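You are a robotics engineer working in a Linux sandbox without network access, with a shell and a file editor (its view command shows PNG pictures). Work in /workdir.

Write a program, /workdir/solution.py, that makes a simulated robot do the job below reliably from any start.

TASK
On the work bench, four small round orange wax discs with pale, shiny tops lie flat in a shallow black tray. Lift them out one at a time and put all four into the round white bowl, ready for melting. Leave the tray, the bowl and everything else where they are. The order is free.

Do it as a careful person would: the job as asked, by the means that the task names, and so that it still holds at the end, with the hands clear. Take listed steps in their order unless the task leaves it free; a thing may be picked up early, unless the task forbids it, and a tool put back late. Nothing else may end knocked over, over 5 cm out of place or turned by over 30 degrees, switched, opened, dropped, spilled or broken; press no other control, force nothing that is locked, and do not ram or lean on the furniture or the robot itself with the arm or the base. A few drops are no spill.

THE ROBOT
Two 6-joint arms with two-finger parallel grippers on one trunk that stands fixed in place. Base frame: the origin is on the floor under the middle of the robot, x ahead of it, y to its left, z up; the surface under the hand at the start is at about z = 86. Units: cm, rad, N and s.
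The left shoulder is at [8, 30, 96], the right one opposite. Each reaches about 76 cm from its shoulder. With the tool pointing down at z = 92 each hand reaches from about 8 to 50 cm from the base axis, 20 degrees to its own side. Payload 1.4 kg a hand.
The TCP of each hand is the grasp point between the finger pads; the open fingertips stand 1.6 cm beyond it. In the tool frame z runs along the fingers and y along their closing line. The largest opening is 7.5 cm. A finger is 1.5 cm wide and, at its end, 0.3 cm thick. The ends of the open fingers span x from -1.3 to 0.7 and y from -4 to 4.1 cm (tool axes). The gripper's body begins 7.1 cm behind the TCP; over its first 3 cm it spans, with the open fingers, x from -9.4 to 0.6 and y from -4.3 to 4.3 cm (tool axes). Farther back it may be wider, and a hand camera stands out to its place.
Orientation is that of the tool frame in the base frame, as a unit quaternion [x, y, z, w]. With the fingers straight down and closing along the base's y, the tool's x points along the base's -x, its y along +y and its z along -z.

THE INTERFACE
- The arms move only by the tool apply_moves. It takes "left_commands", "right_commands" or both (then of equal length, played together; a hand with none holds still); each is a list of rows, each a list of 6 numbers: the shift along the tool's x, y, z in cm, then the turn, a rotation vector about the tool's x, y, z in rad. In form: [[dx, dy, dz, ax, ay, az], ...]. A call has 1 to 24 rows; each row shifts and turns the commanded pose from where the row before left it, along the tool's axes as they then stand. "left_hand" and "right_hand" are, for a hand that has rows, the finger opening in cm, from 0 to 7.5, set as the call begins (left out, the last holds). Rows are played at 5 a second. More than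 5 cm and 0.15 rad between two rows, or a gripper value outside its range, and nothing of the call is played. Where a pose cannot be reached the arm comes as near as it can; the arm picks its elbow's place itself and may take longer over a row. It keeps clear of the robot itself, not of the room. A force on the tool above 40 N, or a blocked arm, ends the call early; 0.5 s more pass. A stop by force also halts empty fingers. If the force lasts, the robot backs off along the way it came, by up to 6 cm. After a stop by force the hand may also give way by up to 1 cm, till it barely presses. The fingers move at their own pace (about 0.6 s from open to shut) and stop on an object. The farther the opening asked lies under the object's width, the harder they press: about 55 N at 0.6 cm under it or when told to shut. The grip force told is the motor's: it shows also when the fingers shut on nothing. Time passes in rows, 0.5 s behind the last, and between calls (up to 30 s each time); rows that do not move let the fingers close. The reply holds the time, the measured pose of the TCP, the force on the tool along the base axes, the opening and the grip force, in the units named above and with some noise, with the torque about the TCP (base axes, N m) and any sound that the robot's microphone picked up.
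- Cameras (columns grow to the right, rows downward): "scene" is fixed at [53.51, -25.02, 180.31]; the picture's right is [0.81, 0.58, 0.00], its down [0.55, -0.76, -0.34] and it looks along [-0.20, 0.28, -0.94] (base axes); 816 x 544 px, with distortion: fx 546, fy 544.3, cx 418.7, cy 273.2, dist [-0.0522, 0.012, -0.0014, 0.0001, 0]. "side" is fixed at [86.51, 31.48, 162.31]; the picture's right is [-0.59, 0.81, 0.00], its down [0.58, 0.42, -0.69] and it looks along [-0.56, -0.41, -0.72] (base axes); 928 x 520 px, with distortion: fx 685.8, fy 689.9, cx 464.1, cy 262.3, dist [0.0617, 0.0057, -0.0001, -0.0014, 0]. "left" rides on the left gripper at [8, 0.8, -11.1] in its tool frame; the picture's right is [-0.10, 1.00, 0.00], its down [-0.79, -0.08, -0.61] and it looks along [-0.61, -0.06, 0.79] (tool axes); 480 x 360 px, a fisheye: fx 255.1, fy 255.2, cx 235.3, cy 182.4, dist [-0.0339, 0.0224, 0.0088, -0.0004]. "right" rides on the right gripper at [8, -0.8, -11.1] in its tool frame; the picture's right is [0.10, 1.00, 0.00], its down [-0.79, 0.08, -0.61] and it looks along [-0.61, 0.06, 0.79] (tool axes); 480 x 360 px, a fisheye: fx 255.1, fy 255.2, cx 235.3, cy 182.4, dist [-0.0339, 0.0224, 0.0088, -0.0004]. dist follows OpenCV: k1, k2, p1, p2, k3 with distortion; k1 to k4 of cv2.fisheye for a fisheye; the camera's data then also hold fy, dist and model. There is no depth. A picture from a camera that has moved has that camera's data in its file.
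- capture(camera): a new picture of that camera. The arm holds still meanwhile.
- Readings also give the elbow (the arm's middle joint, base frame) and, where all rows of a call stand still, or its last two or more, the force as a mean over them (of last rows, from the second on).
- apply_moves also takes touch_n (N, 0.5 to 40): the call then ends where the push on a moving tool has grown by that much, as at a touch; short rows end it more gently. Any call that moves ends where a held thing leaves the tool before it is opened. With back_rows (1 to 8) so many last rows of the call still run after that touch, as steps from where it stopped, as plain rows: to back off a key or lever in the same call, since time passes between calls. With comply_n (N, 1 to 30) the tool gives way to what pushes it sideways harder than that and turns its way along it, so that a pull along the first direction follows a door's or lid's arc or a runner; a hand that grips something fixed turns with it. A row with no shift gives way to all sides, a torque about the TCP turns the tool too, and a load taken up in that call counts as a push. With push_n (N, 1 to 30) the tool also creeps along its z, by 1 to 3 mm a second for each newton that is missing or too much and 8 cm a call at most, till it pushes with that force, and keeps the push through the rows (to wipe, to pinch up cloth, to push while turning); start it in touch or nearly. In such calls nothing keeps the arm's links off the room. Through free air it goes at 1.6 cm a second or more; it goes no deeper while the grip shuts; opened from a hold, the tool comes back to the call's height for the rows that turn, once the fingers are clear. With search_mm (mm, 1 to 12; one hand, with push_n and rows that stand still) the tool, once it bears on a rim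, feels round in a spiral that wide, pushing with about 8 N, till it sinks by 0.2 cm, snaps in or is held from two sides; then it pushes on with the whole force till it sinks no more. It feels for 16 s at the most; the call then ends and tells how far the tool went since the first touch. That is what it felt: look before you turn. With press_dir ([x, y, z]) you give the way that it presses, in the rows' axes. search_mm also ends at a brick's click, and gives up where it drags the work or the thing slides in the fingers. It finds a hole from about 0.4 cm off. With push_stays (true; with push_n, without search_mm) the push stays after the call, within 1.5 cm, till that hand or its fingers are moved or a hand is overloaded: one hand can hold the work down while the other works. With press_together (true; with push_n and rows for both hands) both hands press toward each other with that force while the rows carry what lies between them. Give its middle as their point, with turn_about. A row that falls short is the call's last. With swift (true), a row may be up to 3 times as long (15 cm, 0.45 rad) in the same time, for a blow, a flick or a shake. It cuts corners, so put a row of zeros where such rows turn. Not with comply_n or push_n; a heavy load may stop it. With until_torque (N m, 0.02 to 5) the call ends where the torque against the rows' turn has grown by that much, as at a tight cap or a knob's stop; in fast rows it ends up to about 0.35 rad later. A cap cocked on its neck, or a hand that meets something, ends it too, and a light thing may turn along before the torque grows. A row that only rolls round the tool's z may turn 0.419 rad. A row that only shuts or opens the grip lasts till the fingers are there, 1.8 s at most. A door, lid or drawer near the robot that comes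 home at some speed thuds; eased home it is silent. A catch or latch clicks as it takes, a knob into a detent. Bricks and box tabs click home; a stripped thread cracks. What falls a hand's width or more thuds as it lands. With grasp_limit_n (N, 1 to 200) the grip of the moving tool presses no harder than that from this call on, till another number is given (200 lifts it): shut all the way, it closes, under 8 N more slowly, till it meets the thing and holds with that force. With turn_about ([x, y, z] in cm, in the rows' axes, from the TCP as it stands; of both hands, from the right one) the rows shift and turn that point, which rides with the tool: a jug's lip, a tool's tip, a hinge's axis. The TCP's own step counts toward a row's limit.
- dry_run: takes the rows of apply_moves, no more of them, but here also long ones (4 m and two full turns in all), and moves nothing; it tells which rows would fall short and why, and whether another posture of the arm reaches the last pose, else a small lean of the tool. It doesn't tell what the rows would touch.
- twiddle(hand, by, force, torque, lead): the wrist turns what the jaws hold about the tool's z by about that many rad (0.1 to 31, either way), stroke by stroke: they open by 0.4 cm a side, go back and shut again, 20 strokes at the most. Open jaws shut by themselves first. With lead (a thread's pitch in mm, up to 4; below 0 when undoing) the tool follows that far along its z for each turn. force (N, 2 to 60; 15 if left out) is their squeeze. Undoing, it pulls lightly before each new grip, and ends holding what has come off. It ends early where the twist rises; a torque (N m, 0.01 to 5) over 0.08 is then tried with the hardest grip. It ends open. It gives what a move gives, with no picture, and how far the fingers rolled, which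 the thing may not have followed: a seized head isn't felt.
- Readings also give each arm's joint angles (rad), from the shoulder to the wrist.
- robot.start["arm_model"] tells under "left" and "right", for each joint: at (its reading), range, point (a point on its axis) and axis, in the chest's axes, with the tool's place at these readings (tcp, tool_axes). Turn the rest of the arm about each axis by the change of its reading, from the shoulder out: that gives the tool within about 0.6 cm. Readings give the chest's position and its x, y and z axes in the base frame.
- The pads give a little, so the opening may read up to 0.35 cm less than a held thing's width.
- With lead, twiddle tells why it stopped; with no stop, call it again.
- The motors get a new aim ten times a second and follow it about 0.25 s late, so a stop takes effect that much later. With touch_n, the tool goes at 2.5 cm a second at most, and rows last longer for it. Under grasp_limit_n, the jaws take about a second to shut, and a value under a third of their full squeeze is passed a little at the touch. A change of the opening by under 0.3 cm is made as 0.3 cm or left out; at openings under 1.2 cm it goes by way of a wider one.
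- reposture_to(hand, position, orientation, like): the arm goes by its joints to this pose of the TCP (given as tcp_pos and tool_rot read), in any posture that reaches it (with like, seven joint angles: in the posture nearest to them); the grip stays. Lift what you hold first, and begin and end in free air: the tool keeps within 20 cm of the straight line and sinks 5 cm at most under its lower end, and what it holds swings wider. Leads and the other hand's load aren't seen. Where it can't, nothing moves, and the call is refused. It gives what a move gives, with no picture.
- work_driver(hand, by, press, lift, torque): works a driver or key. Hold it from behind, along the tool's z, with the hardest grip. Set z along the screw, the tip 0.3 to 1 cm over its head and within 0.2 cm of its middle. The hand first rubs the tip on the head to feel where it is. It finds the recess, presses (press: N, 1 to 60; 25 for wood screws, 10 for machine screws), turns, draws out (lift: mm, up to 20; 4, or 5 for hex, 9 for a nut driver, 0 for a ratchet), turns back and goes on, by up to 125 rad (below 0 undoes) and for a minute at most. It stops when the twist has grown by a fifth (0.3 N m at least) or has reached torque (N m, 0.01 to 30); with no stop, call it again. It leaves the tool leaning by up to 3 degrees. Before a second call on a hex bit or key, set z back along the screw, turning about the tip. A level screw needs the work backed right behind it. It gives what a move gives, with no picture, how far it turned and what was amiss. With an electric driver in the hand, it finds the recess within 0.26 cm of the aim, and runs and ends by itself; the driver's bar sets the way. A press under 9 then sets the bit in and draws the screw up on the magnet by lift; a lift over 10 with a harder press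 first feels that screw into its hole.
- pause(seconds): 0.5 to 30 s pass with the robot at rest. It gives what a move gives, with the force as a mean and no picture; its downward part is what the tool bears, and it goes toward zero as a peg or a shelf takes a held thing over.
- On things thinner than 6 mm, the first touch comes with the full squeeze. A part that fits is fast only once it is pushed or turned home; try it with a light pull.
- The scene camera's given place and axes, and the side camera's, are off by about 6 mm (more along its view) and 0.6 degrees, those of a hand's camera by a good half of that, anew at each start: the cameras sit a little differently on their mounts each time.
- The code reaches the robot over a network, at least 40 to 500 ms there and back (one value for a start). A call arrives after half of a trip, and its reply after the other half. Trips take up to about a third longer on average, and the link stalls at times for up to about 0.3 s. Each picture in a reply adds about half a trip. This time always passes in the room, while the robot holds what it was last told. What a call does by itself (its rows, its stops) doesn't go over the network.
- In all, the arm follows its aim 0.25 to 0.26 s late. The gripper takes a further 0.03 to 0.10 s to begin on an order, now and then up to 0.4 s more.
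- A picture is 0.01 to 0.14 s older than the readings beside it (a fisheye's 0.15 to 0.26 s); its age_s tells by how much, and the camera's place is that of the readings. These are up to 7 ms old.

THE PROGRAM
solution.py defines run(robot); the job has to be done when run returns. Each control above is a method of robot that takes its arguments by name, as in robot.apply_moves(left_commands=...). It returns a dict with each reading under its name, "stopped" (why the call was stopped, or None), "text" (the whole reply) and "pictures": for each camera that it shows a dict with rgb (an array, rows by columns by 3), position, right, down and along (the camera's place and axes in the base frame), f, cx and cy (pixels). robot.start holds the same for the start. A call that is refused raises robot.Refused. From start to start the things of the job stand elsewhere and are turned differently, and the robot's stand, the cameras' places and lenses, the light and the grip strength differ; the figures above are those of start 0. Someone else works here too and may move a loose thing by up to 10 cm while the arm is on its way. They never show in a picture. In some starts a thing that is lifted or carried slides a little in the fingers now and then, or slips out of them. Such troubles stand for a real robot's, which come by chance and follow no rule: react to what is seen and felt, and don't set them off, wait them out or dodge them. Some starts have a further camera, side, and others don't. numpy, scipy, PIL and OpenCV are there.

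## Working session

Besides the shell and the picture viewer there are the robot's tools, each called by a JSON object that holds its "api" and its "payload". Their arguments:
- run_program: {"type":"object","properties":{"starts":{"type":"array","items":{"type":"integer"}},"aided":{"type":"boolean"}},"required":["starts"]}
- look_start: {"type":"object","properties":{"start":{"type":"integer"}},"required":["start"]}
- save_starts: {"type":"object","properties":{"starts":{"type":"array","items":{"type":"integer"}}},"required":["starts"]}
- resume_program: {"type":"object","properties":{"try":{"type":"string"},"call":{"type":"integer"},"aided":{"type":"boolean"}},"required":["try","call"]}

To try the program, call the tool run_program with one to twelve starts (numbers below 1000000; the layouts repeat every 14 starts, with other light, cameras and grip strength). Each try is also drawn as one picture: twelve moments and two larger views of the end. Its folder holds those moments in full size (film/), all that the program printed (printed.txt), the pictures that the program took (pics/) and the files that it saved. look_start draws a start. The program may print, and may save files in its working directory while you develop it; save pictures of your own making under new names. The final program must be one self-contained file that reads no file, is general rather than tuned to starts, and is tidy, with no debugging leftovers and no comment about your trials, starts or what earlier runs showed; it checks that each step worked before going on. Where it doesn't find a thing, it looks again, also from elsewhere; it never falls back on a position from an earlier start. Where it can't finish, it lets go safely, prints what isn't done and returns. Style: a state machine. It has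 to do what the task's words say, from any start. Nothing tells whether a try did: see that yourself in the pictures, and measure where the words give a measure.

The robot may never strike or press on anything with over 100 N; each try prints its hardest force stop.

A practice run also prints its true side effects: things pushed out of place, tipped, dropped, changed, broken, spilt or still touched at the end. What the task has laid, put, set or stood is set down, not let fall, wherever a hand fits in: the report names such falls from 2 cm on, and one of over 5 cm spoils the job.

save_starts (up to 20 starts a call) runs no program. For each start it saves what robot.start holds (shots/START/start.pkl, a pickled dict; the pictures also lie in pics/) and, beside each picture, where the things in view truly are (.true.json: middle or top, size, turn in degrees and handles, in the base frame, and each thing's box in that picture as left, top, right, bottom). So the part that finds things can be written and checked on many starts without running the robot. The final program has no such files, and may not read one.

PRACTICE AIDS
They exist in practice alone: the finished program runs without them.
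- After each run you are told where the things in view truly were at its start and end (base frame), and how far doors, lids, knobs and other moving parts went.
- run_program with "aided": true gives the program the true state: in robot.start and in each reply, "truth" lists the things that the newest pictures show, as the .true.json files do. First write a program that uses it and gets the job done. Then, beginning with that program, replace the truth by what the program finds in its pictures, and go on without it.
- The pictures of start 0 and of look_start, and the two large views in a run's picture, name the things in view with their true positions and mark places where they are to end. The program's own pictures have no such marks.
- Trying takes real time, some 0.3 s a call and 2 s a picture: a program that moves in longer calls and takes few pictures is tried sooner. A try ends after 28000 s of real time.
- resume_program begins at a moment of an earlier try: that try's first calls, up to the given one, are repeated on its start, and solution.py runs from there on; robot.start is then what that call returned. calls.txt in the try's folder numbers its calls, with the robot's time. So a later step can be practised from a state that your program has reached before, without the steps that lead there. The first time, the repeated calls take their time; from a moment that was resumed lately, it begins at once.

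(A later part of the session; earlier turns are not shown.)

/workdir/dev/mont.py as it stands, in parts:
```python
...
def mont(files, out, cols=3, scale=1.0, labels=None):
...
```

```bash
cd /workdir; cat $(ls -d runs/* | tail -1)/printed.txt
```

```text
mv t 1.5 cmd [ 39.75 -30.05  96.55] err [ 0.01  0.02 -0.12] rot [-0.   0.5  0.2] F [2.0, -0.1, -0.3] w 7.5 0.0 
mv t 4.5 cmd [ 50.  -12.2  95.2] err [-0.15 -0.3   0.21] rot [ 0.2 -0.2 -0.4] F [-8.5, -3.3, -2.8] w 7.5 0.1 
  ps t 5.7 cmd [ 50.  -12.2  95.2] err [-0.15 -0.29  0.23] rot [ 0.2 -0.2 -0.4] F [-5.6, -2.7, -2.3] w 7.5 0.0 
  ps t 6.9 cmd [ 50.  -12.2  95.2] err [-0.14 -0.29  0.23] rot [ 0.2 -0.2 -0.4] F [-6.3, -2.2, -2.1] w 7.5 0.0 
  ps t 8.1 cmd [ 50.  -12.2  95.2] err [-0.14 -0.28  0.23] rot [ 0.2 -0.2 -0.4] F [-5.4, -2.3, -1.7] w 7.5 0.1 
  ps t 9.3 cmd [ 50.  -12.2  95.2] err [-0.14 -0.28  0.23] rot [ 0.2 -0.2 -0.4] F [-5.5, -1.8, -2.4] w 7.5 0.1 
  ps t 10.5 cmd [ 50.  -12.2  95.2] err [-0.13 -0.27  0.24] rot [ 0.2 -0.2 -0.4] F [-6.0, -2.3, -2.4] w 7.5 0.0 
  ps t 11.7 cmd [ 50.  -12.2  95.2] err [-0.13 -0.27  0.24] rot [ 0.2 -0.2 -0.4] F [-5.8, -2.9, -1.8] w 7.5 0.0 
mv t 13.2 cmd [ 50.  -12.2  91.2] err [ 0.1  -0.15  0.66] rot [ 0.2 -0.5 -0.4] F [1.7, 0.2, 1.6] w 7.5 0.1 
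  ps t 14.4 cmd [ 50.  -12.2  91.2] err [ 0.1  -0.15  0.64] rot [ 0.2 -0.4 -0.4] F [-0.6, -1.3, 2.7] w 7.5 0.1 
  ps t 15.6 cmd [ 50.  -12.2  91.2] err [ 0.09 -0.15  0.63] rot [ 0.2 -0.4 -0.3] F [1.2, 0.0, 1.0] w 7.5 0.1 
  ps t 16.9 cmd [ 50.  -12.2  91.2] err [ 0.08 -0.15  0.62] rot [ 0.2 -0.4 -0.3] F [0.7, -0.1, 2.3] w 7.5 0.2 
  ps t 18.1 cmd [ 50.  -12.2  91.2] err [ 0.08 -0.15  0.61] rot [ 0.2 -0.4 -0.3] F [0.4, 0.5, 1.5] w 7.5 0.1 
  ps t 19.3 cmd [ 50.  -12.2  91.2] err [ 0.07 -0.15  0.61] rot [ 0.2 -0.4 -0.3] F [-0.7, -0.4, 1.4] w 7.5 0.0 
  ps t 20.5 cmd [ 50.  -12.2  91.2] err [ 0.07 -0.15  0.6 ] rot [ 0.2 -0.4 -0.3] F [-0.5, 0.0, 1.7] w 7.5 0.2 
mv t 21.4 cmd [ 50.  -12.2  91.2] err [ 0.07 -0.15  0.6 ] rot [ 0.2 -0.4 -0.3] F [0.7, -0.7, 2.1] w 7.5 0.0 
mv t 22.3 cmd [ 50.  -12.2  91.2] err [ 0.06 -0.15  0.59] rot [ 0.2 -0.3 -0.3] F [0.1, -0.4, 1.0] w 7.5 0.1 
mv t 23.3 cmd [ 50.  -12.2  91.2] err [ 0.06 -0.15  0.58] rot [ 0.2 -0.3 -0.3] F [0.3, -0.6, 0.7] w 7.5 0.0 
mv t 24.2 cmd [ 50.  -12.2  91.2] err [ 0.06 -0.14  0.57] rot [ 0.2 -0.3 -0.3] F [0.2, -0.5, 2.3] w 7.5 0.0 
mv t 25.3 cmd [ 50.  -12.2  93.2] err [-0.01 -0.16 -0.07] rot [ 0.1  0.1 -0.3] F [-4.1, -1.3, -2.1] w 7.5 0.0 
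  ps t 26.5 cmd [ 50.  -12.2  93.2] err [ 0.   -0.16 -0.07] rot [ 0.1  0.1 -0.3] F [-3.1, -1.3, -0.7] w 7.5 0.2 
  ps t 27.7 cmd [ 50.  -12.2  93.2] err [ 0.   -0.15 -0.06] rot [ 0.1  0.1 -0.3] F [-3.7, -1.6, -0.2] w 7.5 0.0 
  ps t 28.9 cmd [ 50.  -12.2  93.2] err [ 0.   -0.15 -0.06] rot [ 0.1  0.1 -0.3] F [-3.5, -0.5, -1.2] w 7.5 0.0 
  ps t 30.1 cmd [ 50.  -12.2  93.2] err [ 0.01 -0.15 -0.06] rot [ 0.1  0.1 -0.3] F [-2.7, -1.2, -1.3] w 7.5 0.1 
mv t 32.2 cmd [ 50.  -12.2  89.7] err [ 0.1  -0.09  0.74] rot [ 0.3 -0.3 -0.1] F [0.7, 0.9, 1.6] w 7.5 0.0 
  ps t 33.5 cmd [ 50.  -12.2  89.7] err [ 0.09 -0.09  0.74] rot [ 0.3 -0.3 -0.1] F [-0.3, -1.0, 1.5] w 7.5 0.1 
  ps t 34.7 cmd [ 50.  -12.2  89.7] err [ 0.05 -0.08  0.7 ] rot [ 0.3 -0.3 -0.1] F [1.4, 0.6, 2.2] w 7.5 0.0 
  ps t 35.9 cmd [ 50.  -12.2  89.7] err [ 0.03 -0.1   0.7 ] rot [ 0.2 -0.3 -0.2] F [-0.3, -0.4, 2.1] w 7.5 0.1 
  ps t 37.1 cmd [ 50.  -12.2  89.7] err [ 0.03 -0.1   0.69] rot [ 0.2 -0.3 -0.2] F [0.0, 1.1, 2.1] w 7.5 0.1 
mv t 38.6 cmd [ 50.  -12.2  89.2] err [ 0.11 -0.06  0.7 ] rot [ 0.3 -0.3 -0.1] F [1.1, 0.5, 1.1] w 7.5 0.1 
mv t 40.4 cmd [ 50.  -12.2  88.7] err [ 0.1  -0.04  0.78] rot [ 0.3 -0.4 -0.1] F [-0.4, -0.9, 1.7] w 7.5 0.1 
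mv t 42.3 cmd [ 50.  -12.2  88.2] err [ 0.13 -0.05  0.73] rot [ 0.3 -0.4 -0.1] F [0.4, 0.5, 1.3] w 7.5 0.1 
mv t 44.1 cmd [ 50.  -12.2  87.7] err [ 0.13 -0.05  0.7 ] rot [ 0.2 -0.4 -0.2] F [0.1, 0.3, 1.4] w 7.5 0.1 
mv t 46.0 cmd [ 50.  -12.2  87.2] err [ 0.2  -0.04  1.01] rot [ 0.3 -0.4 -0.1] F [2.6, 0.9, 3.8] w 7.5 0.0 
mv t 47.8 cmd [ 50.  -12.2  86.7] err [0.2  0.   1.47] rot [ 0.2 -0.5 -0.2] F [2.7, 0.6, 7.0] w 7.49 0.0 
mv t 49.7 cmd [ 50.  -12.2  86.2] err [ 0.22 -0.08  1.92] rot [ 0.  -0.9 -0.2] F [2.3, 1.8, 8.3] w 7.49 0.0 
mv t 51.5 cmd [ 50.  -12.2  85.7] err [0.73 0.09 2.42] rot [ 0.5 -2.5 -0.3] F [0.7, 0.9, 7.1] w 7.5 0.2 
  ps t 53.0 cmd [ 50.  -12.2  85.7] err [0.73 0.09 2.42] rot [ 0.5 -2.5 -0.3] F [0.0, 0.2, 7.6] w 7.5 0.2 
  ps t 54.3 cmd [ 50.  -12.2  85.7] err [0.74 0.09 2.42] rot [ 0.5 -2.5 -0.3] F [-0.1, 0.2, 7.7] w 7.5 0.2 
  ps t 55.5 cmd [ 50.  -12.2  85.7] err [0.74 0.09 2.42] rot [ 0.5 -2.5 -0.3] F [0.0, 0.7, 7.6] w 7.5 0.0 
mv t 58.4 cmd [ 50.  -12.2  91.2] err [ 0.02 -0.15 -0.37] rot [-0.4  0.4 -0.1] F [-2.8, -0.3, -1.9] w 7.5 0.0 
  ps t 59.6 cmd [ 50.  -12.2  91.2] err [ 0.02 -0.13 -0.36] rot [-0.4  0.4 -0.1] F [-2.7, -0.4, -1.3] w 7.5 0.1 
  ps t 60.8 cmd [ 50.  -12.2  91.2] err [ 0.02 -0.13 -0.35] rot [-0.2  0.5 -0.1] F [-1.5, -1.3, -1.7] w 7.5 0.1 
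mv t 62.3 cmd [ 50.  -12.2  86.2] err [ 0.08 -0.14  4.55] rot [-0.3  0.2 -0.2] F [-0.2, -1.0, -1.4] w 7.5 0.1 stopped in row 4 (right hand): the force on the tool changed by as much as was asked; the commanded pose now lies on the row's line, as far along as the tool got
clock: 62.3
left_tcp_pos: [39.94, 29.67, 88.58]
left_tool_rot: [0.006, 1.0, -0.003, 0.004]
left_wrist_force: [-0.6, -0.1, 0.8]
left_torque: [-0.02, 0.01, -0.02]
left_gripper_width: 7.5
left_grasp_force: 0.1
left_joint angles: [0.007, 0.466, 0.0, 1.623, 1.044, 1.564, -0.005]
left_elbow: [19.91, 29.91
  ps t 63.5 cmd [ 50.  -12.2  86.2] err [ 0.06 -0.09  4.55] rot [-0.3  0.2 -0.1] F [-0.7, 0.2, -0.5] w 7.5 0.0 
  ps t 64.7 cmd [ 50.  -12.2  86.2] err [ 0.06 -0.09  4.55] rot [-0.3  0.2 -0.1] F [0.4, 0.1, -0.5] w 7.5 0.1 
mv t 65.6 cmd [ 50.  -12.2  91.2] err [ 0.03 -0.06 -0.49] rot [-0.   0.5 -0. ] F [2.1, 1.3, -0.8] w 7.5 0.0 
  ps t 66.8 cmd [ 50.  -12.2  91.2] err [ 0.01 -0.02 -0.48] rot [-0.   0.5 -0. ] F [2.1, -0.3, -0.9] w 7.5 0.0 
  ps t 68.0 cmd [ 50.  -12.2  91.2] err [ 0.01 -0.02 -0.47] rot [-0.   0.4 -0. ] F [2.4, 0.4, 0.3] w 7.5 0.0 
```

```bash
cd /workdir; df -h . | tail -1; cat > dev/logwrap.py <<'E'


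_run = run
def run(robot):
    import pickle, cv2, traceback
    log = []
    def slim(r):
        r = dict(r); r.pop('text', None)
        if 'truth' in r:
            r['truth'] = [o for o in r['truth'] if o['name'] in ('wax disc', 'washing bowl', 'makeup tray')]
        r['pictures'] = {c: {**p, 'rgb': cv2.imencode('.png', p['rgb'])[1]} for c, p in r.get('pictures', {}).items()}
        return r
    class P:
        start = robot.start
        Refused = robot.Refused
        def note(s, tag, **kw):
            log.append(('note', tag, kw))
        def __getattr__(s, n):
            def f(**kw):
                r = getattr(robot, n)(**kw)
                log.append((n, kw, slim(r)))
                return r
            return f
    log.append(('start', {}, slim(robot.start)))
    try:
        _run(P())
    except Exception:
        traceback.print_exc(); print(traceback.format_exc())
    finally:
        pickle.dump(log, open('log.pkl', 'wb'))
E
cat > dev/aided.py <<'E'
import numpy as np
from scipy.spatial.transform import Rotation as Rot
np.set_printoptions(precision=2,suppress=True,linewidth=200)
UP=np.array([0,0,1.])
def tool(az,tilt):
    return Rot.from_euler('ZY',[az,-tilt]).as_matrix()@np.diag([-1.,1,-1])
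class Arm:
    def __init__(s,robot,side):
        s.robot=robot; s.side=side; s.r=robot.start; s.cmd=s.pose()
        s.base=np.array([6,30. if side=='left' else -30.])
    def pose(s):
        return np.array(s.r[s.side+'_tcp_pos']),Rot.from_quat(s.r[s.side+'_tool_rot']).as_matrix()
    def need(s,p,z):
        r=np.linalg.norm(p[:2]-s.base)
        return np.radians(max(12,(r+1.5-(46-(z-88.3)*0.52))/(0.44+(z-88.3)*0.003)))
    def R(s,p,tilt):
        d=p[:2]-s.base
        return tool(np.arctan2(d[1],d[0]),tilt)
    def move(s,p,R,step=2.5,hold=0,w=None,**kw):
        p0,R0=s.cmd
        rv=Rot.from_matrix(R0.T@R).as_rotvec()
        n=int(min(24-hold,max(1,np.ceil(np.linalg.norm(p-p0)/step),np.ceil(np.linalg.norm(rv)/0.08))))
        rows=[];Rc=R0
        for i in range(n):
            rows.append([*(Rc.T@(p-p0)/n),*(rv/n)]); Rc=Rc@Rot.from_rotvec(rv/n).as_matrix()
        rows+=[[0]*6]*hold
        if w is not None: kw[s.side+'_hand']=w
        s.r=s.robot.apply_moves(**{s.side+'_commands':[[float(v) for v in r] for r in rows]},**kw)
        s.cmd=(p,R)
        p1,R1=s.pose(); side=s.side
        print(side,'t',s.r['clock'],'cmd',p,'err',p1-p,'rot',np.degrees(Rot.from_matrix(R1@R.T).as_rotvec()).round(1),'F',s.r[side+'_wrist_force'],'w',s.r[side+'_gripper_width'],s.r[side+'_grasp_force'],s.r['stopped'] or '', [l for l in s.r['text'].split('\n') if 'sound' in l or 'heard' in l] or '')
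        if s.r['stopped']: s.cmd=s.pose()
    def lag(s): return s.pose()[0]-s.cmd[0]
    def look(s,tag):
        s.robot.note(tag)
        return s.robot.capture(camera=s.side)['truth']
    def park(s):
        p=np.array([30,np.sign(s.base[1])*40,99.])
        s.move(p,s.R(p,np.radians(15)),step=3)
    def touch(s,zmin):
        l0=s.lag()[2]
        while s.pose()[0][2]>zmin and s.lag()[2]<l0+0.35 and not s.r['stopped']:
            s.move(s.cmd[0]-0.3*UP,s.cmd[1]); l0=min(l0,s.lag()[2])
def get(T,n): return [np.array(o['centre']) for o in T if o['name']==n]
def tip(R): return R@np.array([0.1,0,1.6])
def pick(a,d,tilt):
    R=a.R(d,tilt); Rh=a.R(d,max(tilt,a.need(d,95)))
    g=lambda d:np.r_[d[:2]-tip(R)[:2],d[2]-0.8-(R@[0.7,0,1.6])[2]]
    a.move(np.r_[g(d)[:2],95],Rh,w=6.0)
    ds=get(a.look('hover'),'wax disc'); d2=min(ds,key=lambda x:np.linalg.norm(x-d))
    if np.linalg.norm(d2-d)>1: print('MOVED',d,d2); return None
    a.move(g(d)+2.0*UP,R,step=1)
    ds=get(a.look('near'),'wax disc'); d2=min(ds,key=lambda x:np.linalg.norm(x-d))
    if np.linalg.norm(d2-d)>1: print('MOVED',d,d2); return None
    a.move(g(d)+0.6*UP-a.lag(),R,step=.5)
    a.touch(g(d)[2]-1)
    print('touch dz',a.pose()[0]-g(d))
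    a.look('down')
    a.move(*a.cmd,hold=12,w=0,grasp_limit_n=15)
    a.move(a.cmd[0]+4.5*UP,R,step=1)
    a.look('lifted')
    return a.r[a.side+'_gripper_width']>2
def run(robot):
    L,Rr=Arm(robot,'left'),Arm(robot,'right')
    for a in (L,Rr):
        a.move(a.cmd[0]+8*UP,a.cmd[1]); a.park()
    n=0
    for it in range(16):
        robot.note('survey')
        T=robot.capture(camera='scene')['truth']
        B=get(T,'washing bowl')[0]; Tr=get(T,'makeup tray')[0]
        print('STATE',B,Tr,get(T,'wax disc'))
        D=[d for d in get(T,'wax disc') if np.linalg.norm((d-B)[:2])>6]
        if not D: break
        dl=min(D,key=lambda d:np.linalg.norm(d[:2]-L.base))
        if L.need(dl,88.5)<np.radians(32.5):
            tilt=L.need(dl,88.5)
            if pick(L,dl,tilt):
                t2=max(L.need(B+[2.5,0,0],97),min(tilt,np.radians(20)))
                u=np.r_[(L.cmd[0]-B)[:2],0]; u/=np.linalg.norm(u)
                p=np.r_[(B+12*u)[:2],96]; L.move(p,L.R(p,max(t2,L.need(p,96))))
                B=(get(L.look('bowlside'),'washing bowl') or [B])[0]
                az=np.arctan2(*(B[:2]-L.base)[::-1])+np.pi/4+n*np.pi/2
                s=B+2.5*np.array([np.cos(az),np.sin(az),0]); R=L.R(s,t2)
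                p=np.r_[s[:2]-tip(R)[:2],96]; L.move(p,R)
                L.look('bowlabove')
                L.move(np.r_[p[:2],90.3],R,step=1); L.look('bowlin')
                L.touch(87.5); L.look('bowldown')
                L.move(*L.cmd,hold=5,w=4.6); L.look('released')
                L.move(np.r_[p[:2],97],R,step=1); L.look('bowlafter'); n+=1
            else: L.move(np.r_[L.cmd[0][:2],96],L.R(dl,L.need(dl,96)))
            L.park()
        else:
            d=dl if np.linalg.norm(dl[:2]-(Tr[:2]+[-3,5]))<2 else min(D,key=lambda d:np.linalg.norm(d[:2]-Rr.base))
            s=Tr+[-3.5,8.7,0.2]
            if L.need(s,88.5)>np.radians(32): s=Tr+[-3,18,-0.2]
            tilt=max(Rr.need(d,88.5),Rr.need(s,88.5))
            if pick(Rr,d,tilt):
                R=Rr.R(s,tilt); p=np.r_[s[:2]-tip(R)[:2],92]
                Rr.move(p,Rr.R(s,max(tilt,Rr.need(s,92)))); Rr.look('relayabove')
                Rr.move(np.r_[p[:2],s[2]+1.0],R,step=1); Rr.touch(86.8)
                Rr.move(*Rr.cmd,hold=5,w=5); Rr.look('relayreleased')
            Rr.move(np.r_[Rr.cmd[0][:2],95],Rr.R(Rr.cmd[0],Rr.need(Rr.cmd[0],95)),step=1)
            Rr.park()
E
cat dev/aided.py dev/logwrap.py > solution.py
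```

```text
/dev/vda        252G  1.5G   80G   2% /
```

{"api": "run_program", "payload": {"starts": [0,12,15], "aided": true}}

```text
start 0: the program ran to its end; ended at 465 s after 309 calls; force stops 0; side effects: none; picture: runs/004_start0/film.png
truly, at the start (base frame, cm): wax disc middle [50.0, -22.2, 87.2], turned 90.0 degrees; washing bowl middle [47.1, 11.2, 89.1], turned -47.0 degrees; wax disc middle [50.0, -12.2, 87.2], turned 90.0 degrees; wax disc middle [56.0, -22.2, 87.2], turned 90.0 degrees; wax disc middle [56.0, -12.2, 87.2], turned 90.0 degrees; makeup tray middle [53.0, -17.2, 87.0], turned 90.0 degrees; cleaning cloth middle [50.7, 48.2, 86.3], its own corners [[60.0, 41.6, 86.3], [57.2, 57.1, 86.3], [41.7, 54.6, 86.3], [44.5, 39.1, 86.4]], 100% lying open; tablet drawer middle [57.5, -43.6, 72.8], slid to 0.0 (shut 0.0, open 33.0); comb middle [69.0, 21.8, 86.2], turned -94.0 degrees; battery drawer middle [57.5, 51.2, 72.8], slid to 0.0 (shut 0.0, open 33.0); pill crusher lever middle [72.0, -36.7, 95.6], turned to -75.0 degrees (shut -75.0, open 0.0); pill crusher middle [72.0, -40.5, 88.1], turned 0.0 degrees; saline bottle middle [73.0, -24.0, 91.4], turned -90.0 degrees; water jug middle [72.0, 40.8, 92.3], turned 90.0 degrees; saline bottle cap middle [73.0, -24.0, 96.3], turned -90.0 degrees; dental drawer middle [57.5, 3.5, 72.8], slid to 0.0 (shut 0.0, open 33.0)
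truly, at the end (base frame, cm): wax disc middle [46.8, 14.3, 87.2], turned 142.0 degrees; washing bowl middle [44.7, 13.1, 89.1], turned -42.0 degrees; wax disc middle [58.0, -9.3, 87.2], turned 98.0 degrees; wax disc middle [58.3, -21.6, 87.2], turned 82.0 degrees; wax disc middle [60.9, -11.7, 87.2], turned 83.0 degrees; cleaning cloth middle [50.7, 48.2, 86.3], its own corners [[60.0, 41.6, 86.3], [57.2, 57.1, 86.3], [41.7, 54.6, 86.3], [44.5, 39.1, 86.4]], 100% lying open; folded glasses middle [55.0, 66.0, 88.1], turned -100.0 degrees; tablet drawer middle [57.5, -43.6, 72.8], slid to 0.0 (shut 0.0, open 33.0); makeup tray middle [56.1, -14.7, 87.0], turned 82.0 degrees; pill crusher lever middle [72.0, -36.7, 95.6], turned to -75.0 degrees (shut -75.0, open 0.0); water jug middle [72.0, 40.8, 92.3], turned 90.0 degrees; pill crusher middle [72.0, -40.5, 88.1], turned 0.0 degrees; second monday morning lid middle [46.1, -79.6, 88.1], turned to -0.0 degrees (shut 0.0, open 115.0); comb middle [69.0, 21.8, 86.2], turned -94.0 degrees; tablet middle [69.2, -58.7, 86.7], turned -90.0 degrees
truly, parts that move: tablet drawer slides from 0 (shut) to 330 (open) mm: 0 at the start, 0 to 0 on the way, 0 at the end; battery drawer slides from 0 (shut) to 330 (open) mm: 0 at the start, 0 to 0 on the way, 0 at the end; pill crusher lever turns from -75 (shut) to 0 (open) degrees: -75 at the start, -75 to -75 on the way, -75 at the end; dental drawer slides from 0 (shut) to 330 (open) mm: 0 at the start, 0 to 0 on the way, 0 at the end; battery tester slider slides from 0 (shut) to 14 (open) mm: -0 at the start, -0 to -0 on the way, -0 at the end; second monday morning lid turns from 0 (shut) to 115 (open) degrees: -0 at the start, -0 to -0 on the way, -0 at the end
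51  88.45] err [ 0.35 -0.69  0.1 ] rot [-0.4 -0.2 -0.5] F [-1.9, -0.5, 1.5] w 6.04 0.1  
right t 427.1 cmd [ 56.74 -20.51  88.15] err [ 0.29 -0.69  0.16] rot [-0.4 -0.2 -0.5] F [0.4, -0.3, 2.3] w 6.04 0.0  
right t 428.0 cmd [ 56.74 -20.51  87.85] err [ 0.3  -0.71  0.29] rot [-0.4 -0.2 -0.5] F [2.0, 0.0, 3.1] w 6.04 0.0  
right t 428.9 cmd [ 56.74 -20.51  87.55] err [ 0.34 -0.7   0.56] rot [-0.4 -0.5 -0.5] F [5.1, 0.8, 4.1] w 6.04 0.0  
touch dz [ 0.05  0.1  -0.03]
right t 434.2 cmd [ 56.74 -20.51  87.55] err [ 0.72 -0.86  0.51] rot [-0.9 -1.7 -0.9] F [-4.5, -0.1, 1.1] w 3.63 11.8  
right t 436.6 cmd [ 56.74 -20.51  92.05] err [ 0.01 -0.78 -2.2 ] rot [-1.   0.8 -0.9] F [-5.5, -1.6, -0.5] w 1.14 0.0 stopped in row 5 (right hand): the held thing left the tool; the commanded pose is now the measured one 
right t 438.8 cmd [ 56.75 -21.29  95.  ] err [0.03 0.05 0.47] rot [ 0.  -0.5 -0.3] F [-12.4, -1.5, -4.1] w 0.0 0.5  
right t 441.9 cmd [ 30. -40.  99.] err [ 0.39 -0.22 -0.09] rot [ 0.1 -0.1 -0.2] F [6.0, -0.6, 2.2] w 0.0 1.1  
STATE [44.7 13.1 89.1] [ 56.  -15.1  87. ] [array([46.8, 14.3, 87.2]), array([57.9, -9.6, 87.2]), array([ 57.8, -21.5,  87.2]), array([ 60.8, -12. ,  87.2])]
right t 445.8 cmd [ 57.11 -21.61  95.  ] err [-0.07 -0.12  0.19] rot [ 0.1 -0.4 -0.4] F [-7.8, -0.7, -3.0] w 5.98 0.1  
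right t 447.9 cmd [ 57.11 -21.61  90.14] err [ 0.06 -0.03  0.89] rot [ 0.2 -0.6 -0.4] F [0.0, -1.0, 2.0] w 5.98 0.1  
right t 449.9 cmd [ 57.05 -21.59  87.84] err [ 0.07 -0.11  0.92] rot [ 0.2 -0.8 -0.4] F [1.0, 1.1, 3.1] w 5.98 0.1  
right t 450.9 cmd [ 57.05 -21.59  87.54] err [0.1  0.01 0.79] rot [ 0.1 -0.6 -0.2] F [0.6, -0.2, 1.8] w 5.98 0.0  
right t 451.8 cmd [ 57.05 -21.59  87.24] err [0.18 0.01 0.92] rot [ 0.1 -0.8 -0.2] F [2.1, 0.1, 2.0] w 5.99 0.0  
right t 452.7 cmd [ 57.05 -21.59  86.94] err [0.23 0.04 1.18] rot [ 0.2 -0.8 -0.3] F [-2.3, -0.8, 3.0] w 5.98 0.1  
touch dz [ 0.17  0.06 -0.02]
right t 458.0 cmd [ 57.05 -21.59  86.94] err [ 0.6  -0.01  1.18] rot [ 0.1 -2.  -0.1] F [2.8, -0.5, 3.6] w 3.59 10.7  
right t 460.2 cmd [ 57.05 -21.59  91.44] err [-0.14 -0.18 -1.54] rot [-0.1  0.6 -0.2] F [5.3, 0.2, 1.2] w 1.39 0.2 stopped in row 5 (right hand): the held thing left the tool; the commanded pose is now the measured one 
right t 462.5 cmd [ 56.91 -21.77  95.  ] err [-0.02 -0.01  0.29] rot [ 0.1 -0.7  0.1] F [-10.6, -0.7, -3.9] w 0.0 37.5  
right t 465.4 cmd [ 30. -40.  99.] err [ 0.56 -0.19 -0.22] rot [-0.4 -0.4 -0.1] F [4.2, -0.7, 2.2] w 0.0 36.9

start 12: the program ran to its end; ended at 452 s after 313 calls; force stops 0; side effects: none; picture: runs/004_start12/film.png
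truly, at the start (base frame, cm): wax disc middle [55.0, -17.2, 87.2], turned 90.0 degrees; washing bowl middle [55.5, 21.0, 89.1], turned 155.0 degrees; wax disc middle [55.0, -7.2, 87.2], turned 90.0 degrees; wax disc middle [61.0, -17.2, 87.2], turned 90.0 degrees; wax disc middle [61.0, -7.2, 87.2], turned 90.0 degrees; makeup tray middle [58.0, -12.2, 87.0], turned 90.0 degrees; cleaning cloth middle [55.7, 53.2, 86.3], its own corners [[65.0, 46.6, 86.3], [62.2, 62.1, 86.3], [46.7, 59.6, 86.3], [49.5, 44.1, 86.4]], 100% lying open; tablet drawer middle [62.5, -38.6, 72.8], slid to 0.0 (shut 0.0, open 33.0); comb middle [74.0, 26.8, 86.2], turned -94.0 degrees; dental drawer middle [62.5, 8.5, 72.8], slid to 0.0 (shut 0.0, open 33.0); pill crusher middle [77.0, -35.5, 88.1], turned 0.0 degrees; battery drawer middle [62.5, 56.2, 72.8], slid to 0.0 (shut 0.0, open 33.0); pill crusher lever middle [77.0, -31.7, 95.6], turned to -75.0 degrees (shut -75.0, open 0.0); tablet middle [74.2, -47.3, 86.7], turned -90.0 degrees; saline bottle middle [78.0, -19.0, 91.4], turned -90.0 degrees; tablet middle [74.2, -50.5, 86.7], turned -90.0 degrees
truly, at the end (base frame, cm): wax disc middle [54.0, 24.6, 87.4], turned 115.0 degrees; washing bowl middle [54.5, 22.0, 89.1], turned 157.0 degrees; wax disc middle [57.0, 22.4, 87.2], turned 111.0 degrees; wax disc middle [53.6, 20.3, 87.2], turned 126.0 degrees; wax disc middle [56.8, 7.0, 86.8], turned 75.0 degrees; cleaning cloth middle [55.7, 53.2, 86.3], its own corners [[65.0, 46.6, 86.3], [62.2, 62.1, 86.3], [46.7, 59.6, 86.3], [49.5, 44.1, 86.4]], 100% lying open; tablet drawer middle [62.5, -38.6, 72.8], slid to 0.0 (shut 0.0, open 33.0); second monday morning lid middle [51.1, -74.6, 88.1], turned to -0.0 degrees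 (shut 0.0, open 115.0); makeup tray middle [58.6, -11.5, 87.0], turned 90.0 degrees; second tuesday morning lid middle [51.3, -77.4, 88.1], turned to -0.0 degrees (shut 0.0, open 115.0); folded glasses middle [60.0, 71.0, 88.1], turned -100.0 degrees
truly, parts that move: tablet drawer slides from 0 (shut) to 330 (open) mm: 0 at the start, 0 to 0 on the way, 0 at the end; dental drawer slides from 0 (shut) to 330 (open) mm: 0 at the start, 0 to 0 on the way, 0 at the end; battery drawer slides from 0 (shut) to 330 (open) mm: 0 at the start, 0 to 0 on the way, 0 at the end; pill crusher lever turns from -75 (shut) to 0 (open) degrees: -75 at the start, -75 to -75 on the way, -75 at the end; battery tester slider slides from 0 (shut) to 14 (open) mm: -0 at the start, -0 to -0 on the way, -0 at the end; second monday morning lid turns from 0 (shut) to 115 (open) degrees: -0 at the start, -0 to -0 on the way, -0 at the end; second tuesday morning lid turns from 0 (shut) to 115 (open) degrees: -0 at the start, -0 to -0 on the way, -0 at the end
 w 6.03 0.1  
right t 408.6 cmd [59.1   7.51 87.75] err [ 0.49 -0.5   0.02] rot [ 0.2 -0.1 -0.6] F [-1.3, -0.8, 1.0] w 6.03 0.1  
touch dz [0.04 0.06 0.2 ]
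right t 413.8 cmd [59.1   7.51 87.75] err [ 0.62 -0.48 -0.27] rot [ 0.2 -0.2 -0.9] F [-2.5, -2.6, 1.3] w 3.57 10.4  
right t 415.4 cmd [59.1   7.51 92.25] err [ 0.25 -0.74 -2.22] rot [-1.1  1.4 -1. ] F [-6.9, -4.1, -4.0] w 3.57 10.5  
right t 416.7 cmd [54.67  5.82 92.  ] err [ 0.38 -0.67 -1.66] rot [-0.9  1.2 -1.2] F [10.1, 8.3, 0.5] w 3.57 10.2  
right t 418.6 cmd [54.67  5.82 87.8 ] err [ 0.45 -0.59 -0.31] rot [-0.1  0.2 -1.1] F [0.1, 0.2, 2.0] w 3.57 10.7  
right t 419.4 cmd [54.67  5.82 87.5 ] err [ 0.48 -0.58 -0.1 ] rot [ 0.   0.  -1.1] F [-2.5, -0.7, 1.9] w 3.57 10.1  
right t 420.2 cmd [54.67  5.82 87.2 ] err [ 0.63 -0.47  0.2 ] rot [ 0.4 -0.3 -1.1] F [0.4, 0.6, 2.6] w 3.57 9.9  
right t 422.1 cmd [54.67  5.82 87.2 ] err [ 0.5  -0.26  0.21] rot [ 0.4 -0.3 -0.7] F [-4.4, -3.2, 2.0] w 4.95 0.1  
right t 424.6 cmd [54.67  5.82 95.  ] err [ 0.44 -0.29 -0.69] rot [ 0.2 -0.2 -0.7] F [-7.0, -4.7, -2.3] w 4.95 0.1  
right t 428.8 cmd [ 30. -40.  99.] err [-0.21 -0.08 -1.15] rot [-0.2  0.7 -1. ] F [-4.1, 3.0, -3.2] w 4.95 0.1  
STATE [54.5 22.  89.1] [ 58.6 -11.5  87. ] [array([54. , 24.6, 87.4]), array([57. , 22.4, 87.2]), array([53.6, 20.3, 87.2]), array([55.8,  6.7, 86.8])]
left t 433.2 cmd [55.29  6.94 95.  ] err [-0.03  0.52  0.57] rot [ 0.  -0.6  0.6] F [-11.6, 5.6, -3.7] w 6.03 0.0  
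left t 435.4 cmd [55.29  6.94 89.75] err [0.07 0.04 0.43] rot [-0.1 -0.3  0.3] F [-12.9, 7.3, -2.9] w 6.03 0.1  
left t 437.2 cmd [55.23  6.89 87.91] err [-0.05  0.05  0.73] rot [ 0.3 -0.2  0.2] F [6.7, -3.8, 4.8] w 6.03 0.0  
left t 438.3 cmd [55.23  6.89 87.61] err [-0.05  0.1   1.02] rot [ 0.1 -0.4  0.2] F [10.4, -3.7, 7.0] w 6.03 0.1  
left t 439.2 cmd [55.23  6.89 87.31] err [-0.06  0.06  1.28] rot [ 0.1 -0.4  0.2] F [7.2, -2.9, 7.0] w 6.03 0.0  
touch dz [-0.12  0.01  0.84]
left t 444.7 cmd [55.23  6.89 87.31] err [ 0.41 -0.03  1.6 ] rot [-0.2 -1.7  0.3] F [0.9, -0.4, 4.4] w 3.03 10.7  
left t 447.4 cmd [55.23  6.89 91.81] err [-0.02  0.08 -0.43] rot [-0.1 -0.2  0.2] F [0.3, 0.0, 0.7] w 0.0 0.0 stopped in row 5 (left hand): the held thing left the tool; the commanded pose is now the measured one 
left t 448.6 cmd [55.21  6.97 96.  ] err [-0.12  0.09 -0.57] rot [0.6 1.1 0.1] F [2.8, -1.7, -0.2] w 0.0 0.1  
left t 452.1 cmd [30. 40. 99.] err [ 0.24 -0.13 -0.1 ] rot [ 0.2  0.  -0.3] F [-1.3, -0.6, 0.0] w 0.0 0.0

start 15: the program ran to its end; ended at 449 s after 326 calls; force stops 0; side effects: none; picture: runs/004_start15/film.png
truly, at the start (base frame, cm): wax disc middle [50.0, -19.6, 87.2], turned 90.0 degrees; washing bowl middle [46.6, 15.7, 89.1], turned -121.0 degrees; wax disc middle [50.0, -9.6, 87.2], turned 90.0 degrees; wax disc middle [56.0, -19.6, 87.2], turned 90.0 degrees; wax disc middle [56.0, -9.6, 87.2], turned 90.0 degrees; makeup tray middle [53.0, -14.6, 87.0], turned 90.0 degrees; tablet drawer middle [57.5, -38.6, 72.8], slid to 0.0 (shut 0.0, open 33.0); cleaning cloth middle [50.7, 53.2, 86.3], its own corners [[60.0, 46.6, 86.3], [57.2, 62.1, 86.3], [41.7, 59.6, 86.3], [44.5, 44.1, 86.4]], 100% lying open; comb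 middle [69.0, 24.4, 86.2], turned -94.0 degrees; dental drawer middle [57.5, 8.5, 72.8], slid to 0.0 (shut 0.0, open 33.0); pill crusher middle [72.0, -35.5, 88.1], turned 0.0 degrees; pill crusher lever middle [72.0, -31.7, 95.6], turned to -75.0 degrees (shut -75.0, open 0.0); saline bottle middle [73.0, -19.0, 91.4], turned -90.0 degrees; water jug middle [72.0, 43.4, 92.3], turned 90.0 degrees; tablet middle [69.2, -50.5, 86.7], turned -90.0 degrees; battery drawer middle [57.5, 56.2, 72.8], slid to 0.0 (shut 0.0, open 33.0)
truly, at the end (base frame, cm): wax disc middle [45.8, 18.4, 87.2], turned 123.0 degrees; washing bowl middle [46.6, 16.1, 89.1], turned -123.0 degrees; wax disc middle [49.1, 16.5, 87.2], turned 113.0 degrees; wax disc middle [53.0, -5.6, 87.2], turned 97.0 degrees; wax disc middle [58.1, -8.6, 87.2], turned 84.0 degrees; cleaning cloth middle [50.7, 53.2, 86.3], its own corners [[60.0, 46.6, 86.3], [57.2, 62.1, 86.3], [41.7, 59.6, 86.3], [44.5, 44.1, 86.4]], 100% lying open; tablet drawer middle [57.5, -38.6, 72.8], slid to 0.0 (shut 0.0, open 33.0); makeup tray middle [55.6, -13.5, 87.0], turned 82.0 degrees; second monday morning lid middle [46.1, -74.6, 88.1], turned to -0.0 degrees (shut 0.0, open 115.0); folded glasses middle [55.0, 71.0, 88.1], turned -100.0 degrees; battery drawer middle [57.5, 56.2, 72.8], slid to 0.0 (shut 0.0, open 33.0); second tuesday morning lid middle [46.3, -77.4, 88.1], turned to -0.0 degrees (shut 0.0, open 115.0); pill crusher lever middle [72.0, -31.7, 95.6], turned to -75.0 degrees (shut -75.0, open 0.0); water jug middle [72.0, 43.4, 92.3], turned 90.0 degrees; pill crusher middle [72.0, -35.5, 88.1], turned 0.0 degrees; tablet dish middle [71.0, -50.5, 86.6], turned -90.0 degrees
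truly, parts that move: tablet drawer slides from 0 (shut) to 330 (open) mm: 0 at the start, 0 to 0 on the way, 0 at the end; dental drawer slides from 0 (shut) to 330 (open) mm: 0 at the start, 0 to 0 on the way, 0 at the end; pill crusher lever turns from -75 (shut) to 0 (open) degrees: -75 at the start, -75 to -75 on the way, -75 at the end; battery drawer slides from 0 (shut) to 330 (open) mm: 0 at the start, 0 to 0 on the way, 0 at the end; battery tester slider slides from 0 (shut) to 14 (open) mm: -0 at the start, -0 to -0 on the way, -0 at the end; second monday morning lid turns from 0 (shut) to 115 (open) degrees: -0 at the start, -0 to -0 on the way, -0 at the end; second tuesday morning lid turns from 0 (shut) to 115 (open) degrees: -0 at the start, -0 to -0 on the way, -0 at the end
3.56 13.1  
right t 410.1 cmd [51.63 -5.5  88.2 ] err [ 0.89 -0.64  0.24] rot [-0.7 -1.  -0.3] F [6.8, 2.4, 5.8] w 3.56 12.6  
right t 411.0 cmd [51.63 -5.5  87.9 ] err [ 0.91 -0.66  0.53] rot [-0.6 -1.1 -0.3] F [9.2, 4.6, 7.1] w 3.56 12.5  
right t 412.0 cmd [51.63 -5.5  87.6 ] err [ 0.89 -0.61  0.81] rot [-0.5 -1.3 -0.3] F [6.5, 2.5, 7.2] w 3.56 12.5  
right t 414.1 cmd [51.63 -5.5  87.6 ] err [ 1.1  -0.68  0.88] rot [-0.4 -2.  -0.3] F [4.8, 1.8, 6.1] w 4.97 0.1  
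right t 416.5 cmd [51.63 -5.5  95.  ] err [ 0.63 -0.65 -1.33] rot [-1.2  0.4 -0.3] F [-6.7, -3.4, -3.6] w 4.97 0.1  
right t 420.0 cmd [ 30. -40.  99.] err [ 0.76 -0.5  -0.18] rot [-1.3 -0.2 -0.4] F [4.0, -0.9, 2.2] w 4.97 0.0  
STATE [46.6 16.1 89.1] [ 55.5 -13.7  87. ] [array([45.8, 18.4, 87.2]), array([49.1, 16.5, 87.2]), array([52.9, -6. , 87.2]), array([58.1, -8.8, 87.2])]
right t 424.3 cmd [52.52 -6.19 95.  ] err [ 0.86 -0.77 -0.6 ] rot [-0.7 -0.7 -0.7] F [-11.3, -5.6, -3.2] w 5.97 0.1  
right t 426.2 cmd [52.52 -6.19 90.14] err [ 0.69 -0.54 -0.16] rot [-0.6 -0.9 -0.4] F [-11.3, -6.1, -2.4] w 5.97 0.0  
right t 427.9 cmd [51.84 -5.65 88.9 ] err [ 0.95 -0.92 -0.3 ] rot [-0.8 -0.7 -0.3] F [10.6, 3.7, 3.9] w 5.94 0.0  
right t 428.8 cmd [51.84 -5.65 88.6 ] err [ 0.95 -0.93 -0.03] rot [-0.8 -0.8 -0.3] F [8.0, 3.7, 4.9] w 5.94 0.1  
right t 429.6 cmd [51.84 -5.65 88.3 ] err [ 0.95 -0.93  0.25] rot [-0.7 -0.9 -0.3] F [7.3, 2.8, 5.7] w 5.94 0.1  
touch dz [ 0.27 -0.39  0.41]
right t 434.7 cmd [51.84 -5.65 88.3 ] err [ 0.92 -0.74  0.17] rot [-0.5 -1.1 -0.1] F [-1.6, -1.7, 2.6] w 3.54 11.5  
right t 436.3 cmd [51.84 -5.65 92.8 ] err [ 0.9  -0.78 -0.48] rot [-0.7 -0.4 -0.2] F [-8.3, -5.2, -2.6] w 3.54 11.7  
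right t 437.5 cmd [51.63 -5.2  92.  ] err [ 0.77 -0.65 -1.5 ] rot [-1.6  0.9 -0.5] F [13.2, 7.3, 1.0] w 3.54 11.3  
right t 439.2 cmd [51.63 -5.2  88.2 ] err [ 0.95 -0.63  0.24] rot [-0.5 -1.1 -0.5] F [-2.5, -0.7, 1.9] w 3.54 12.0  
right t 440.1 cmd [51.63 -5.2  87.9 ] err [ 1.   -0.65  0.53] rot [-0.5 -1.1 -0.5] F [4.7, 2.9, 5.6] w 3.54 11.9  
right t 440.9 cmd [51.63 -5.2  87.6 ] err [ 0.96 -0.58  0.79] rot [-0.4 -1.5 -0.4] F [4.2, 1.9, 7.6] w 3.54 12.1  
right t 443.0 cmd [51.63 -5.2  87.6 ] err [ 1.12 -0.66  0.89] rot [-0.5 -1.9 -0.3] F [2.0, 1.1, 5.4] w 5.05 0.0  
right t 445.5 cmd [51.63 -5.2  95.  ] err [ 0.68 -0.69 -1.2 ] rot [-1.5  0.5 -0.3] F [0.9, 0.0, -0.5] w 5.05 0.2  
right t 448.9 cmd [ 30. -40.  99.] err [ 0.66 -0.46 -0.25] rot [-1.4 -0.3 -0.2] F [0.9, -0.4, -0.3] w 5.05 0.0
```

```bash
cd /workdir; for s in 0 12 15; do echo == $s; grep -E "STATE|touch dz|left the tool|MOVED" runs/004_start$s/printed.txt | sed -E 's/array//g; s/ +/ /g; s/cmd.*left the tool.*/SLIP/' | cut -c1-150 | awk '/STATE/{printf "\n%s\n   ",$0; next}{printf "%s | ",$0}' | head -22; done
```

```text
== 0

STATE [47.1 11.2 89.1] [ 53. -17.2 87. ] [([ 50. , -22.2, 87.2]), ([ 50. , -12.2, 87.2]), ([ 56. , -22.2, 87.2]), ([ 56. , -12.2, 87.2])]
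   touch dz [0.15 0.08 0.08] | 
STATE [47.1 11.2 89.1] [ 52.9 -16.9 87. ] [([ 50. , -22. , 87.2]), ([49.6, -9. , 87.2]), ([ 56. , -22. , 87.2]), ([ 56. , -12. , 87.2])]
   touch dz [ 0.17 -0.28 1. ] | left t 56.0 SLIP | 
STATE [47.1 11.2 89.1] [ 53.8 -16.7 87. ] [([ 50.6, -21.9, 87.2]), ([51.9, -9.9, 87.2]), ([ 56.6, -22.1, 87.2]), ([ 56.8, -12.1, 87.2])]
   touch dz [0.19 0.07 0.01] | 
STATE [47.1 11.2 89.1] [ 53.8 -16.4 87. ] [([49.9, -8.3, 87.9]), ([52.3, -9.9, 87.2]), ([ 56.6, -21.8, 87.2]), ([ 56.9, -11.8, 87.2])]
   touch dz [ 0.1 -0.1 0.36] | 
STATE [47.1 11.2 89.1] [ 54.5 -16.3 87. ] [([51.9, -8.9, 87.2]), ([ 54.8, -11.4, 87.2]), ([ 57. , -21.8, 87.2]), ([ 58.5, -12.3, 87.2])]
   touch dz [0.79 0.22 1.08] | right t 139.7 SLIP | 
STATE [47.1 11.2 89.1] [ 54.5 -16.2 87. ] [([51.5, -9.3, 87.2]), ([ 55.6, -10.2, 87.2]), ([ 57. , -21.7, 87.2]), ([ 58.9, -12.3, 87.2])]
   touch dz [0.06 0.03 0.02] | right t 163.1 SLIP | 
STATE [47.1 11.2 89.1] [ 54.5 -15.7 87. ] [([52.3, -9.1, 87.2]), ([56. , -9.7, 87.2]), ([ 57. , -21.3, 87.2]), ([ 59. , -12. , 87.2])]
   touch dz [0.23 0.11 0.12] | 
STATE [47.1 11.2 89.1] [ 54.4 -15.3 87. ] [([50.8, -7.6, 87.2]), ([56.2, -9.5, 87.2]), ([ 57. , -21.1, 87.2]), ([ 59.2, -11.9, 87.2])]
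   touch dz [ 0.16 -0.23 1.02] | left t 221.0 SLIP | 
STATE [47.1 11.2 89.1] [ 55.3 -14.8 87. ] [([53.2, -8.5, 87.2]), ([57. , -9.3, 87.2]), ([ 57.5, -20.8, 87.2]), ([ 60. , -11.7, 87.2])]
   touch dz [ 0.04 -0.33 0.09] | 
STATE [47.1 11.2 89.1] [ 55.4 -14.8 87. ] [([52.6, -6.9, 87.2]), ([57.4, -9.4, 87.2]), ([ 57.6, -20.8, 87.2]), ([ 60.3, -11.8, 87.2])]
   touch dz [ 0.06 -0.23 0.09] | 
STATE [47.1 11.2 89.1] [ 55.4 -14.7 87. ] [([52.5, -6.9, 87.2]), ([57.4, -9.3, 87.2]), ([ 57.5, -20.8, 87.2]), ([ 60.3, -11.7, 87.2])]
== 12

STATE [55.5 21. 89.1] [ 58. -12.2 87. ] [([ 55. , -17.2, 87.2]), ([55. , -7.2, 87.2]), ([ 61. , -17.2, 87.2]), ([61. , -7.2, 87.2])]
   touch dz [ 0.22 0.07 -0.31] | 
STATE [55.5 21. 89.1] [ 58.2 -12.1 87. ] [([ 55.1, -17.1, 87.2]), ([54.7, 6.2, 86.8]), ([ 61.1, -17.1, 87.2]), ([61.2, -7.1, 87.2])]
   touch dz [-0.16 0.04 0.83] | left t 56.9 SLIP | 
STATE [55.5 21. 89.1] [ 58.2 -12.1 87. ] [([ 55.1, -17.1, 87.2]), ([55.7, 7. , 86.8]), ([ 61.1, -17.1, 87.2]), ([61.2, -7.1, 87.2])]
   touch dz [ 0.2 -0.23 0.87] | left t 79.6 SLIP | 
STATE [55.5 21.1 89.1] [ 58.2 -12.1 87. ] [([ 55.1, -17.1, 87.2]), ([56.7, 7.4, 86.8]), ([ 61.1, -17.1, 87.2]), ([61.2, -7.1, 87.2])]
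   touch dz [ 0.77 -0.67 0.95] | 
STATE [55.5 21.3 89.1] [ 58.2 -12.1 87. ] [([ 55.1, -17.1, 87.2]), ([56.9, 22.8, 87.2]), ([ 61.1, -17.1, 87.2]), ([61.2, -7.1, 87.2])]
   touch dz [ 0.42 0.08 -0.32] | 
STATE [55.5 21.3 89.1] [ 58.3 -12. 87. ] [([55. , 6.6, 86.8]), ([56.9, 22.8, 87.2]), ([ 61.3, -17. , 87.2]), ([61.3, -7. , 87.2])]
   touch dz [-0.06 0.15 0.81] | left t 167.5 SLIP | 
STATE [55.5 21.3 89.1] [ 58.3 -12. 87. ] [([56.6, 7.2, 86.8]), ([56.9, 22.8, 87.2]), ([ 61.3, -17. , 87.2]), ([61.3, -7. , 87.2])]
   touch dz [ 0.2 -0.3 0.93] | left t 190.0 SLIP | 
STATE [55.5 21.4 89.1] [ 58.3 -12. 87. ] [([57.2, 7.7, 86.8]), ([56.8, 22.9, 87.2]), ([ 61.3, -17. , 87.2]), ([61.3, -7. , 87.2])]
   touch dz [ 0.69 -0.58 1.09] | 
STATE [55.1 21.8 89.1] [ 58.3 -12. 87. ] [([53.6, 23.7, 87.2]), ([57.3, 23. , 87.2]), ([ 61.3, -17. , 87.2]), ([61.3, -7. , 87.2])]
   touch dz [ 0.38 0.08 -0.22] | 
STATE [55.1 21.8 89.1] [ 58.5 -11.7 87. ] [([53.6, 23.7, 87.2]), ([57.3, 23. , 87.2]), ([55.1, 6.5, 86.8]), ([61.5, -6.8, 87.2])]
   touch dz [-0.08 0.13 0.83] | 
STATE [54.5 22. 89.1] [ 58.5 -11.7 87. ] [([54. , 24.6, 87.4]), ([57. , 22.4, 87.2]), ([53.7, 20.2, 87.2]), ([61.5, -6.8, 87.2])]
== 15

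STATE [46.6 15.7 89.1] [ 53. -14.6 87. ] [([ 50. , -19.6, 87.2]), ([50. , -9.6, 87.2]), ([ 56. , -19.6, 87.2]), ([56. , -9.6, 87.2])]
   touch dz [ 0.18 -0.07 0.24] | 
STATE [46.6 15.7 89.1] [ 53.2 -15. 87. ] [([ 50.1, -19.8, 87.2]), ([49.8, -6.4, 87.2]), ([ 56.1, -19.8, 87.2]), ([56.1, -9.8, 87.2])]
   touch dz [-0.01 -0. 0.48] | 
STATE [46.6 15.7 89.1] [ 53.7 -14.7 87. ] [([ 50.4, -19.6, 87.2]), ([48.7, 16.6, 87.2]), ([ 56.4, -19.7, 87.2]), ([56.5, -9.7, 87.2])]
   touch dz [0.18 0.15 0.23] | 
STATE [46.6 15.7 89.1] [ 53.6 -14.6 87. ] [([50.3, -6.4, 87.2]), ([48.7, 16.6, 87.2]), ([ 56.4, -19.6, 87.2]), ([56.4, -9.7, 87.2])]
   touch dz [0.09 0.03 0.48] | 
STATE [46.6 16.1 89.1] [ 54. -14.5 87. ] [([45.8, 18.4, 87.2]), ([49.1, 16.5, 87.2]), ([ 56.6, -19.6, 87.2]), ([56.8, -9.7, 87.2])]
   MOVED [ 56.6 -19.6 87.2] [ 52.9 -15.8 87.2] | 
STATE [46.6 16.1 89.1] [ 54. -14.5 87. ] [([45.8, 18.4, 87.2]), ([49.1, 16.5, 87.2]), ([ 52.4, -15.3, 87.2]), ([56.8, -9.7, 87.2])]
   touch dz [ 0.21 -0.03 0.27] | right t 166.5 SLIP | 
STATE [46.6 16.1 89.1] [ 54. -14.7 87. ] [([45.8, 18.4, 87.2]), ([49.1, 16.5, 87.2]), ([ 51.9, -14.8, 87.2]), ([56.8, -9.8, 87.2])]
   touch dz [ 0.01 -0.09 0.28] | 
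STATE [46.6 16.1 89.1] [ 54. -14.6 87. ] [([45.8, 18.4, 87.2]), ([49.1, 16.5, 87.2]), ([50.8, -6.1, 87.2]), ([56.8, -9.8, 87.2])]
   touch dz [0.22 0.07 0.49] | left t 215.4 SLIP | 
STATE [46.6 16.1 89.1] [ 54.5 -14.4 87. ] [([45.8, 18.4, 87.2]), ([49.1, 16.5, 87.2]), ([53.2, -7.4, 87.2]), ([57.2, -9.7, 87.2])]
   touch dz [ 0.27 -0.41 0.39] | 
STATE [46.6 16.1 89.1] [ 54.6 -14.3 87. ] [([45.8, 18.4, 87.2]), ([49.1, 16.5, 87.2]), ([51.7, -6.3, 87.2]), ([57.3, -9.5, 87.2])]
   touch dz [ 0.18 -0.19 0.49] | left t 269.4 SLIP | 
STATE [46.6 16.1 89.1] [ 55.2 -14.2 87. ] [([45.8, 18.4, 87.2]), ([49.1, 16.5, 87.2]), ([53.2, -7.1, 87.2]), ([57.9, -9.6, 87.2])]
```

```bash
cd /workdir/dev; cat > logs.py <<'E'
import pickle, cv2, numpy as np
def load(run):
    L=pickle.load(open(f'/workdir/runs/{run}/log.pkl','rb'))
    out=[];tag=None;last=None
    for n,kw,r in L:
        if n=='note': tag=kw; continue
        if 'clock' in r: last=r
        for c,p in r.get('pictures',{}).items():
            p=dict(p); p['rgb']=cv2.imdecode(p['rgb'],1)
            out.append(dict(tag=tag if n!='start' else 'start',cam=c,pic=p,read=last,truth=r.get('truth')))
    return out
E
python3 -c "
from logs import *; from mont import *
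P=load('004_start0')
ims=[];lab=[]
for i,p in enumerate(P):
    if p['tag'] in('down','lifted') :
        ims.append(cv2.resize(p['pic']['rgb'][90:240,160:320,::-1],None,fx=1.5,fy=1.5)); lab.append(f\"{i}{p['cam'][0]} {p['read'][p['cam']+'_gripper_width']}\")
mont(ims[:24],'m0.png',6,1,lab)
"
```

```text
(no output)
```

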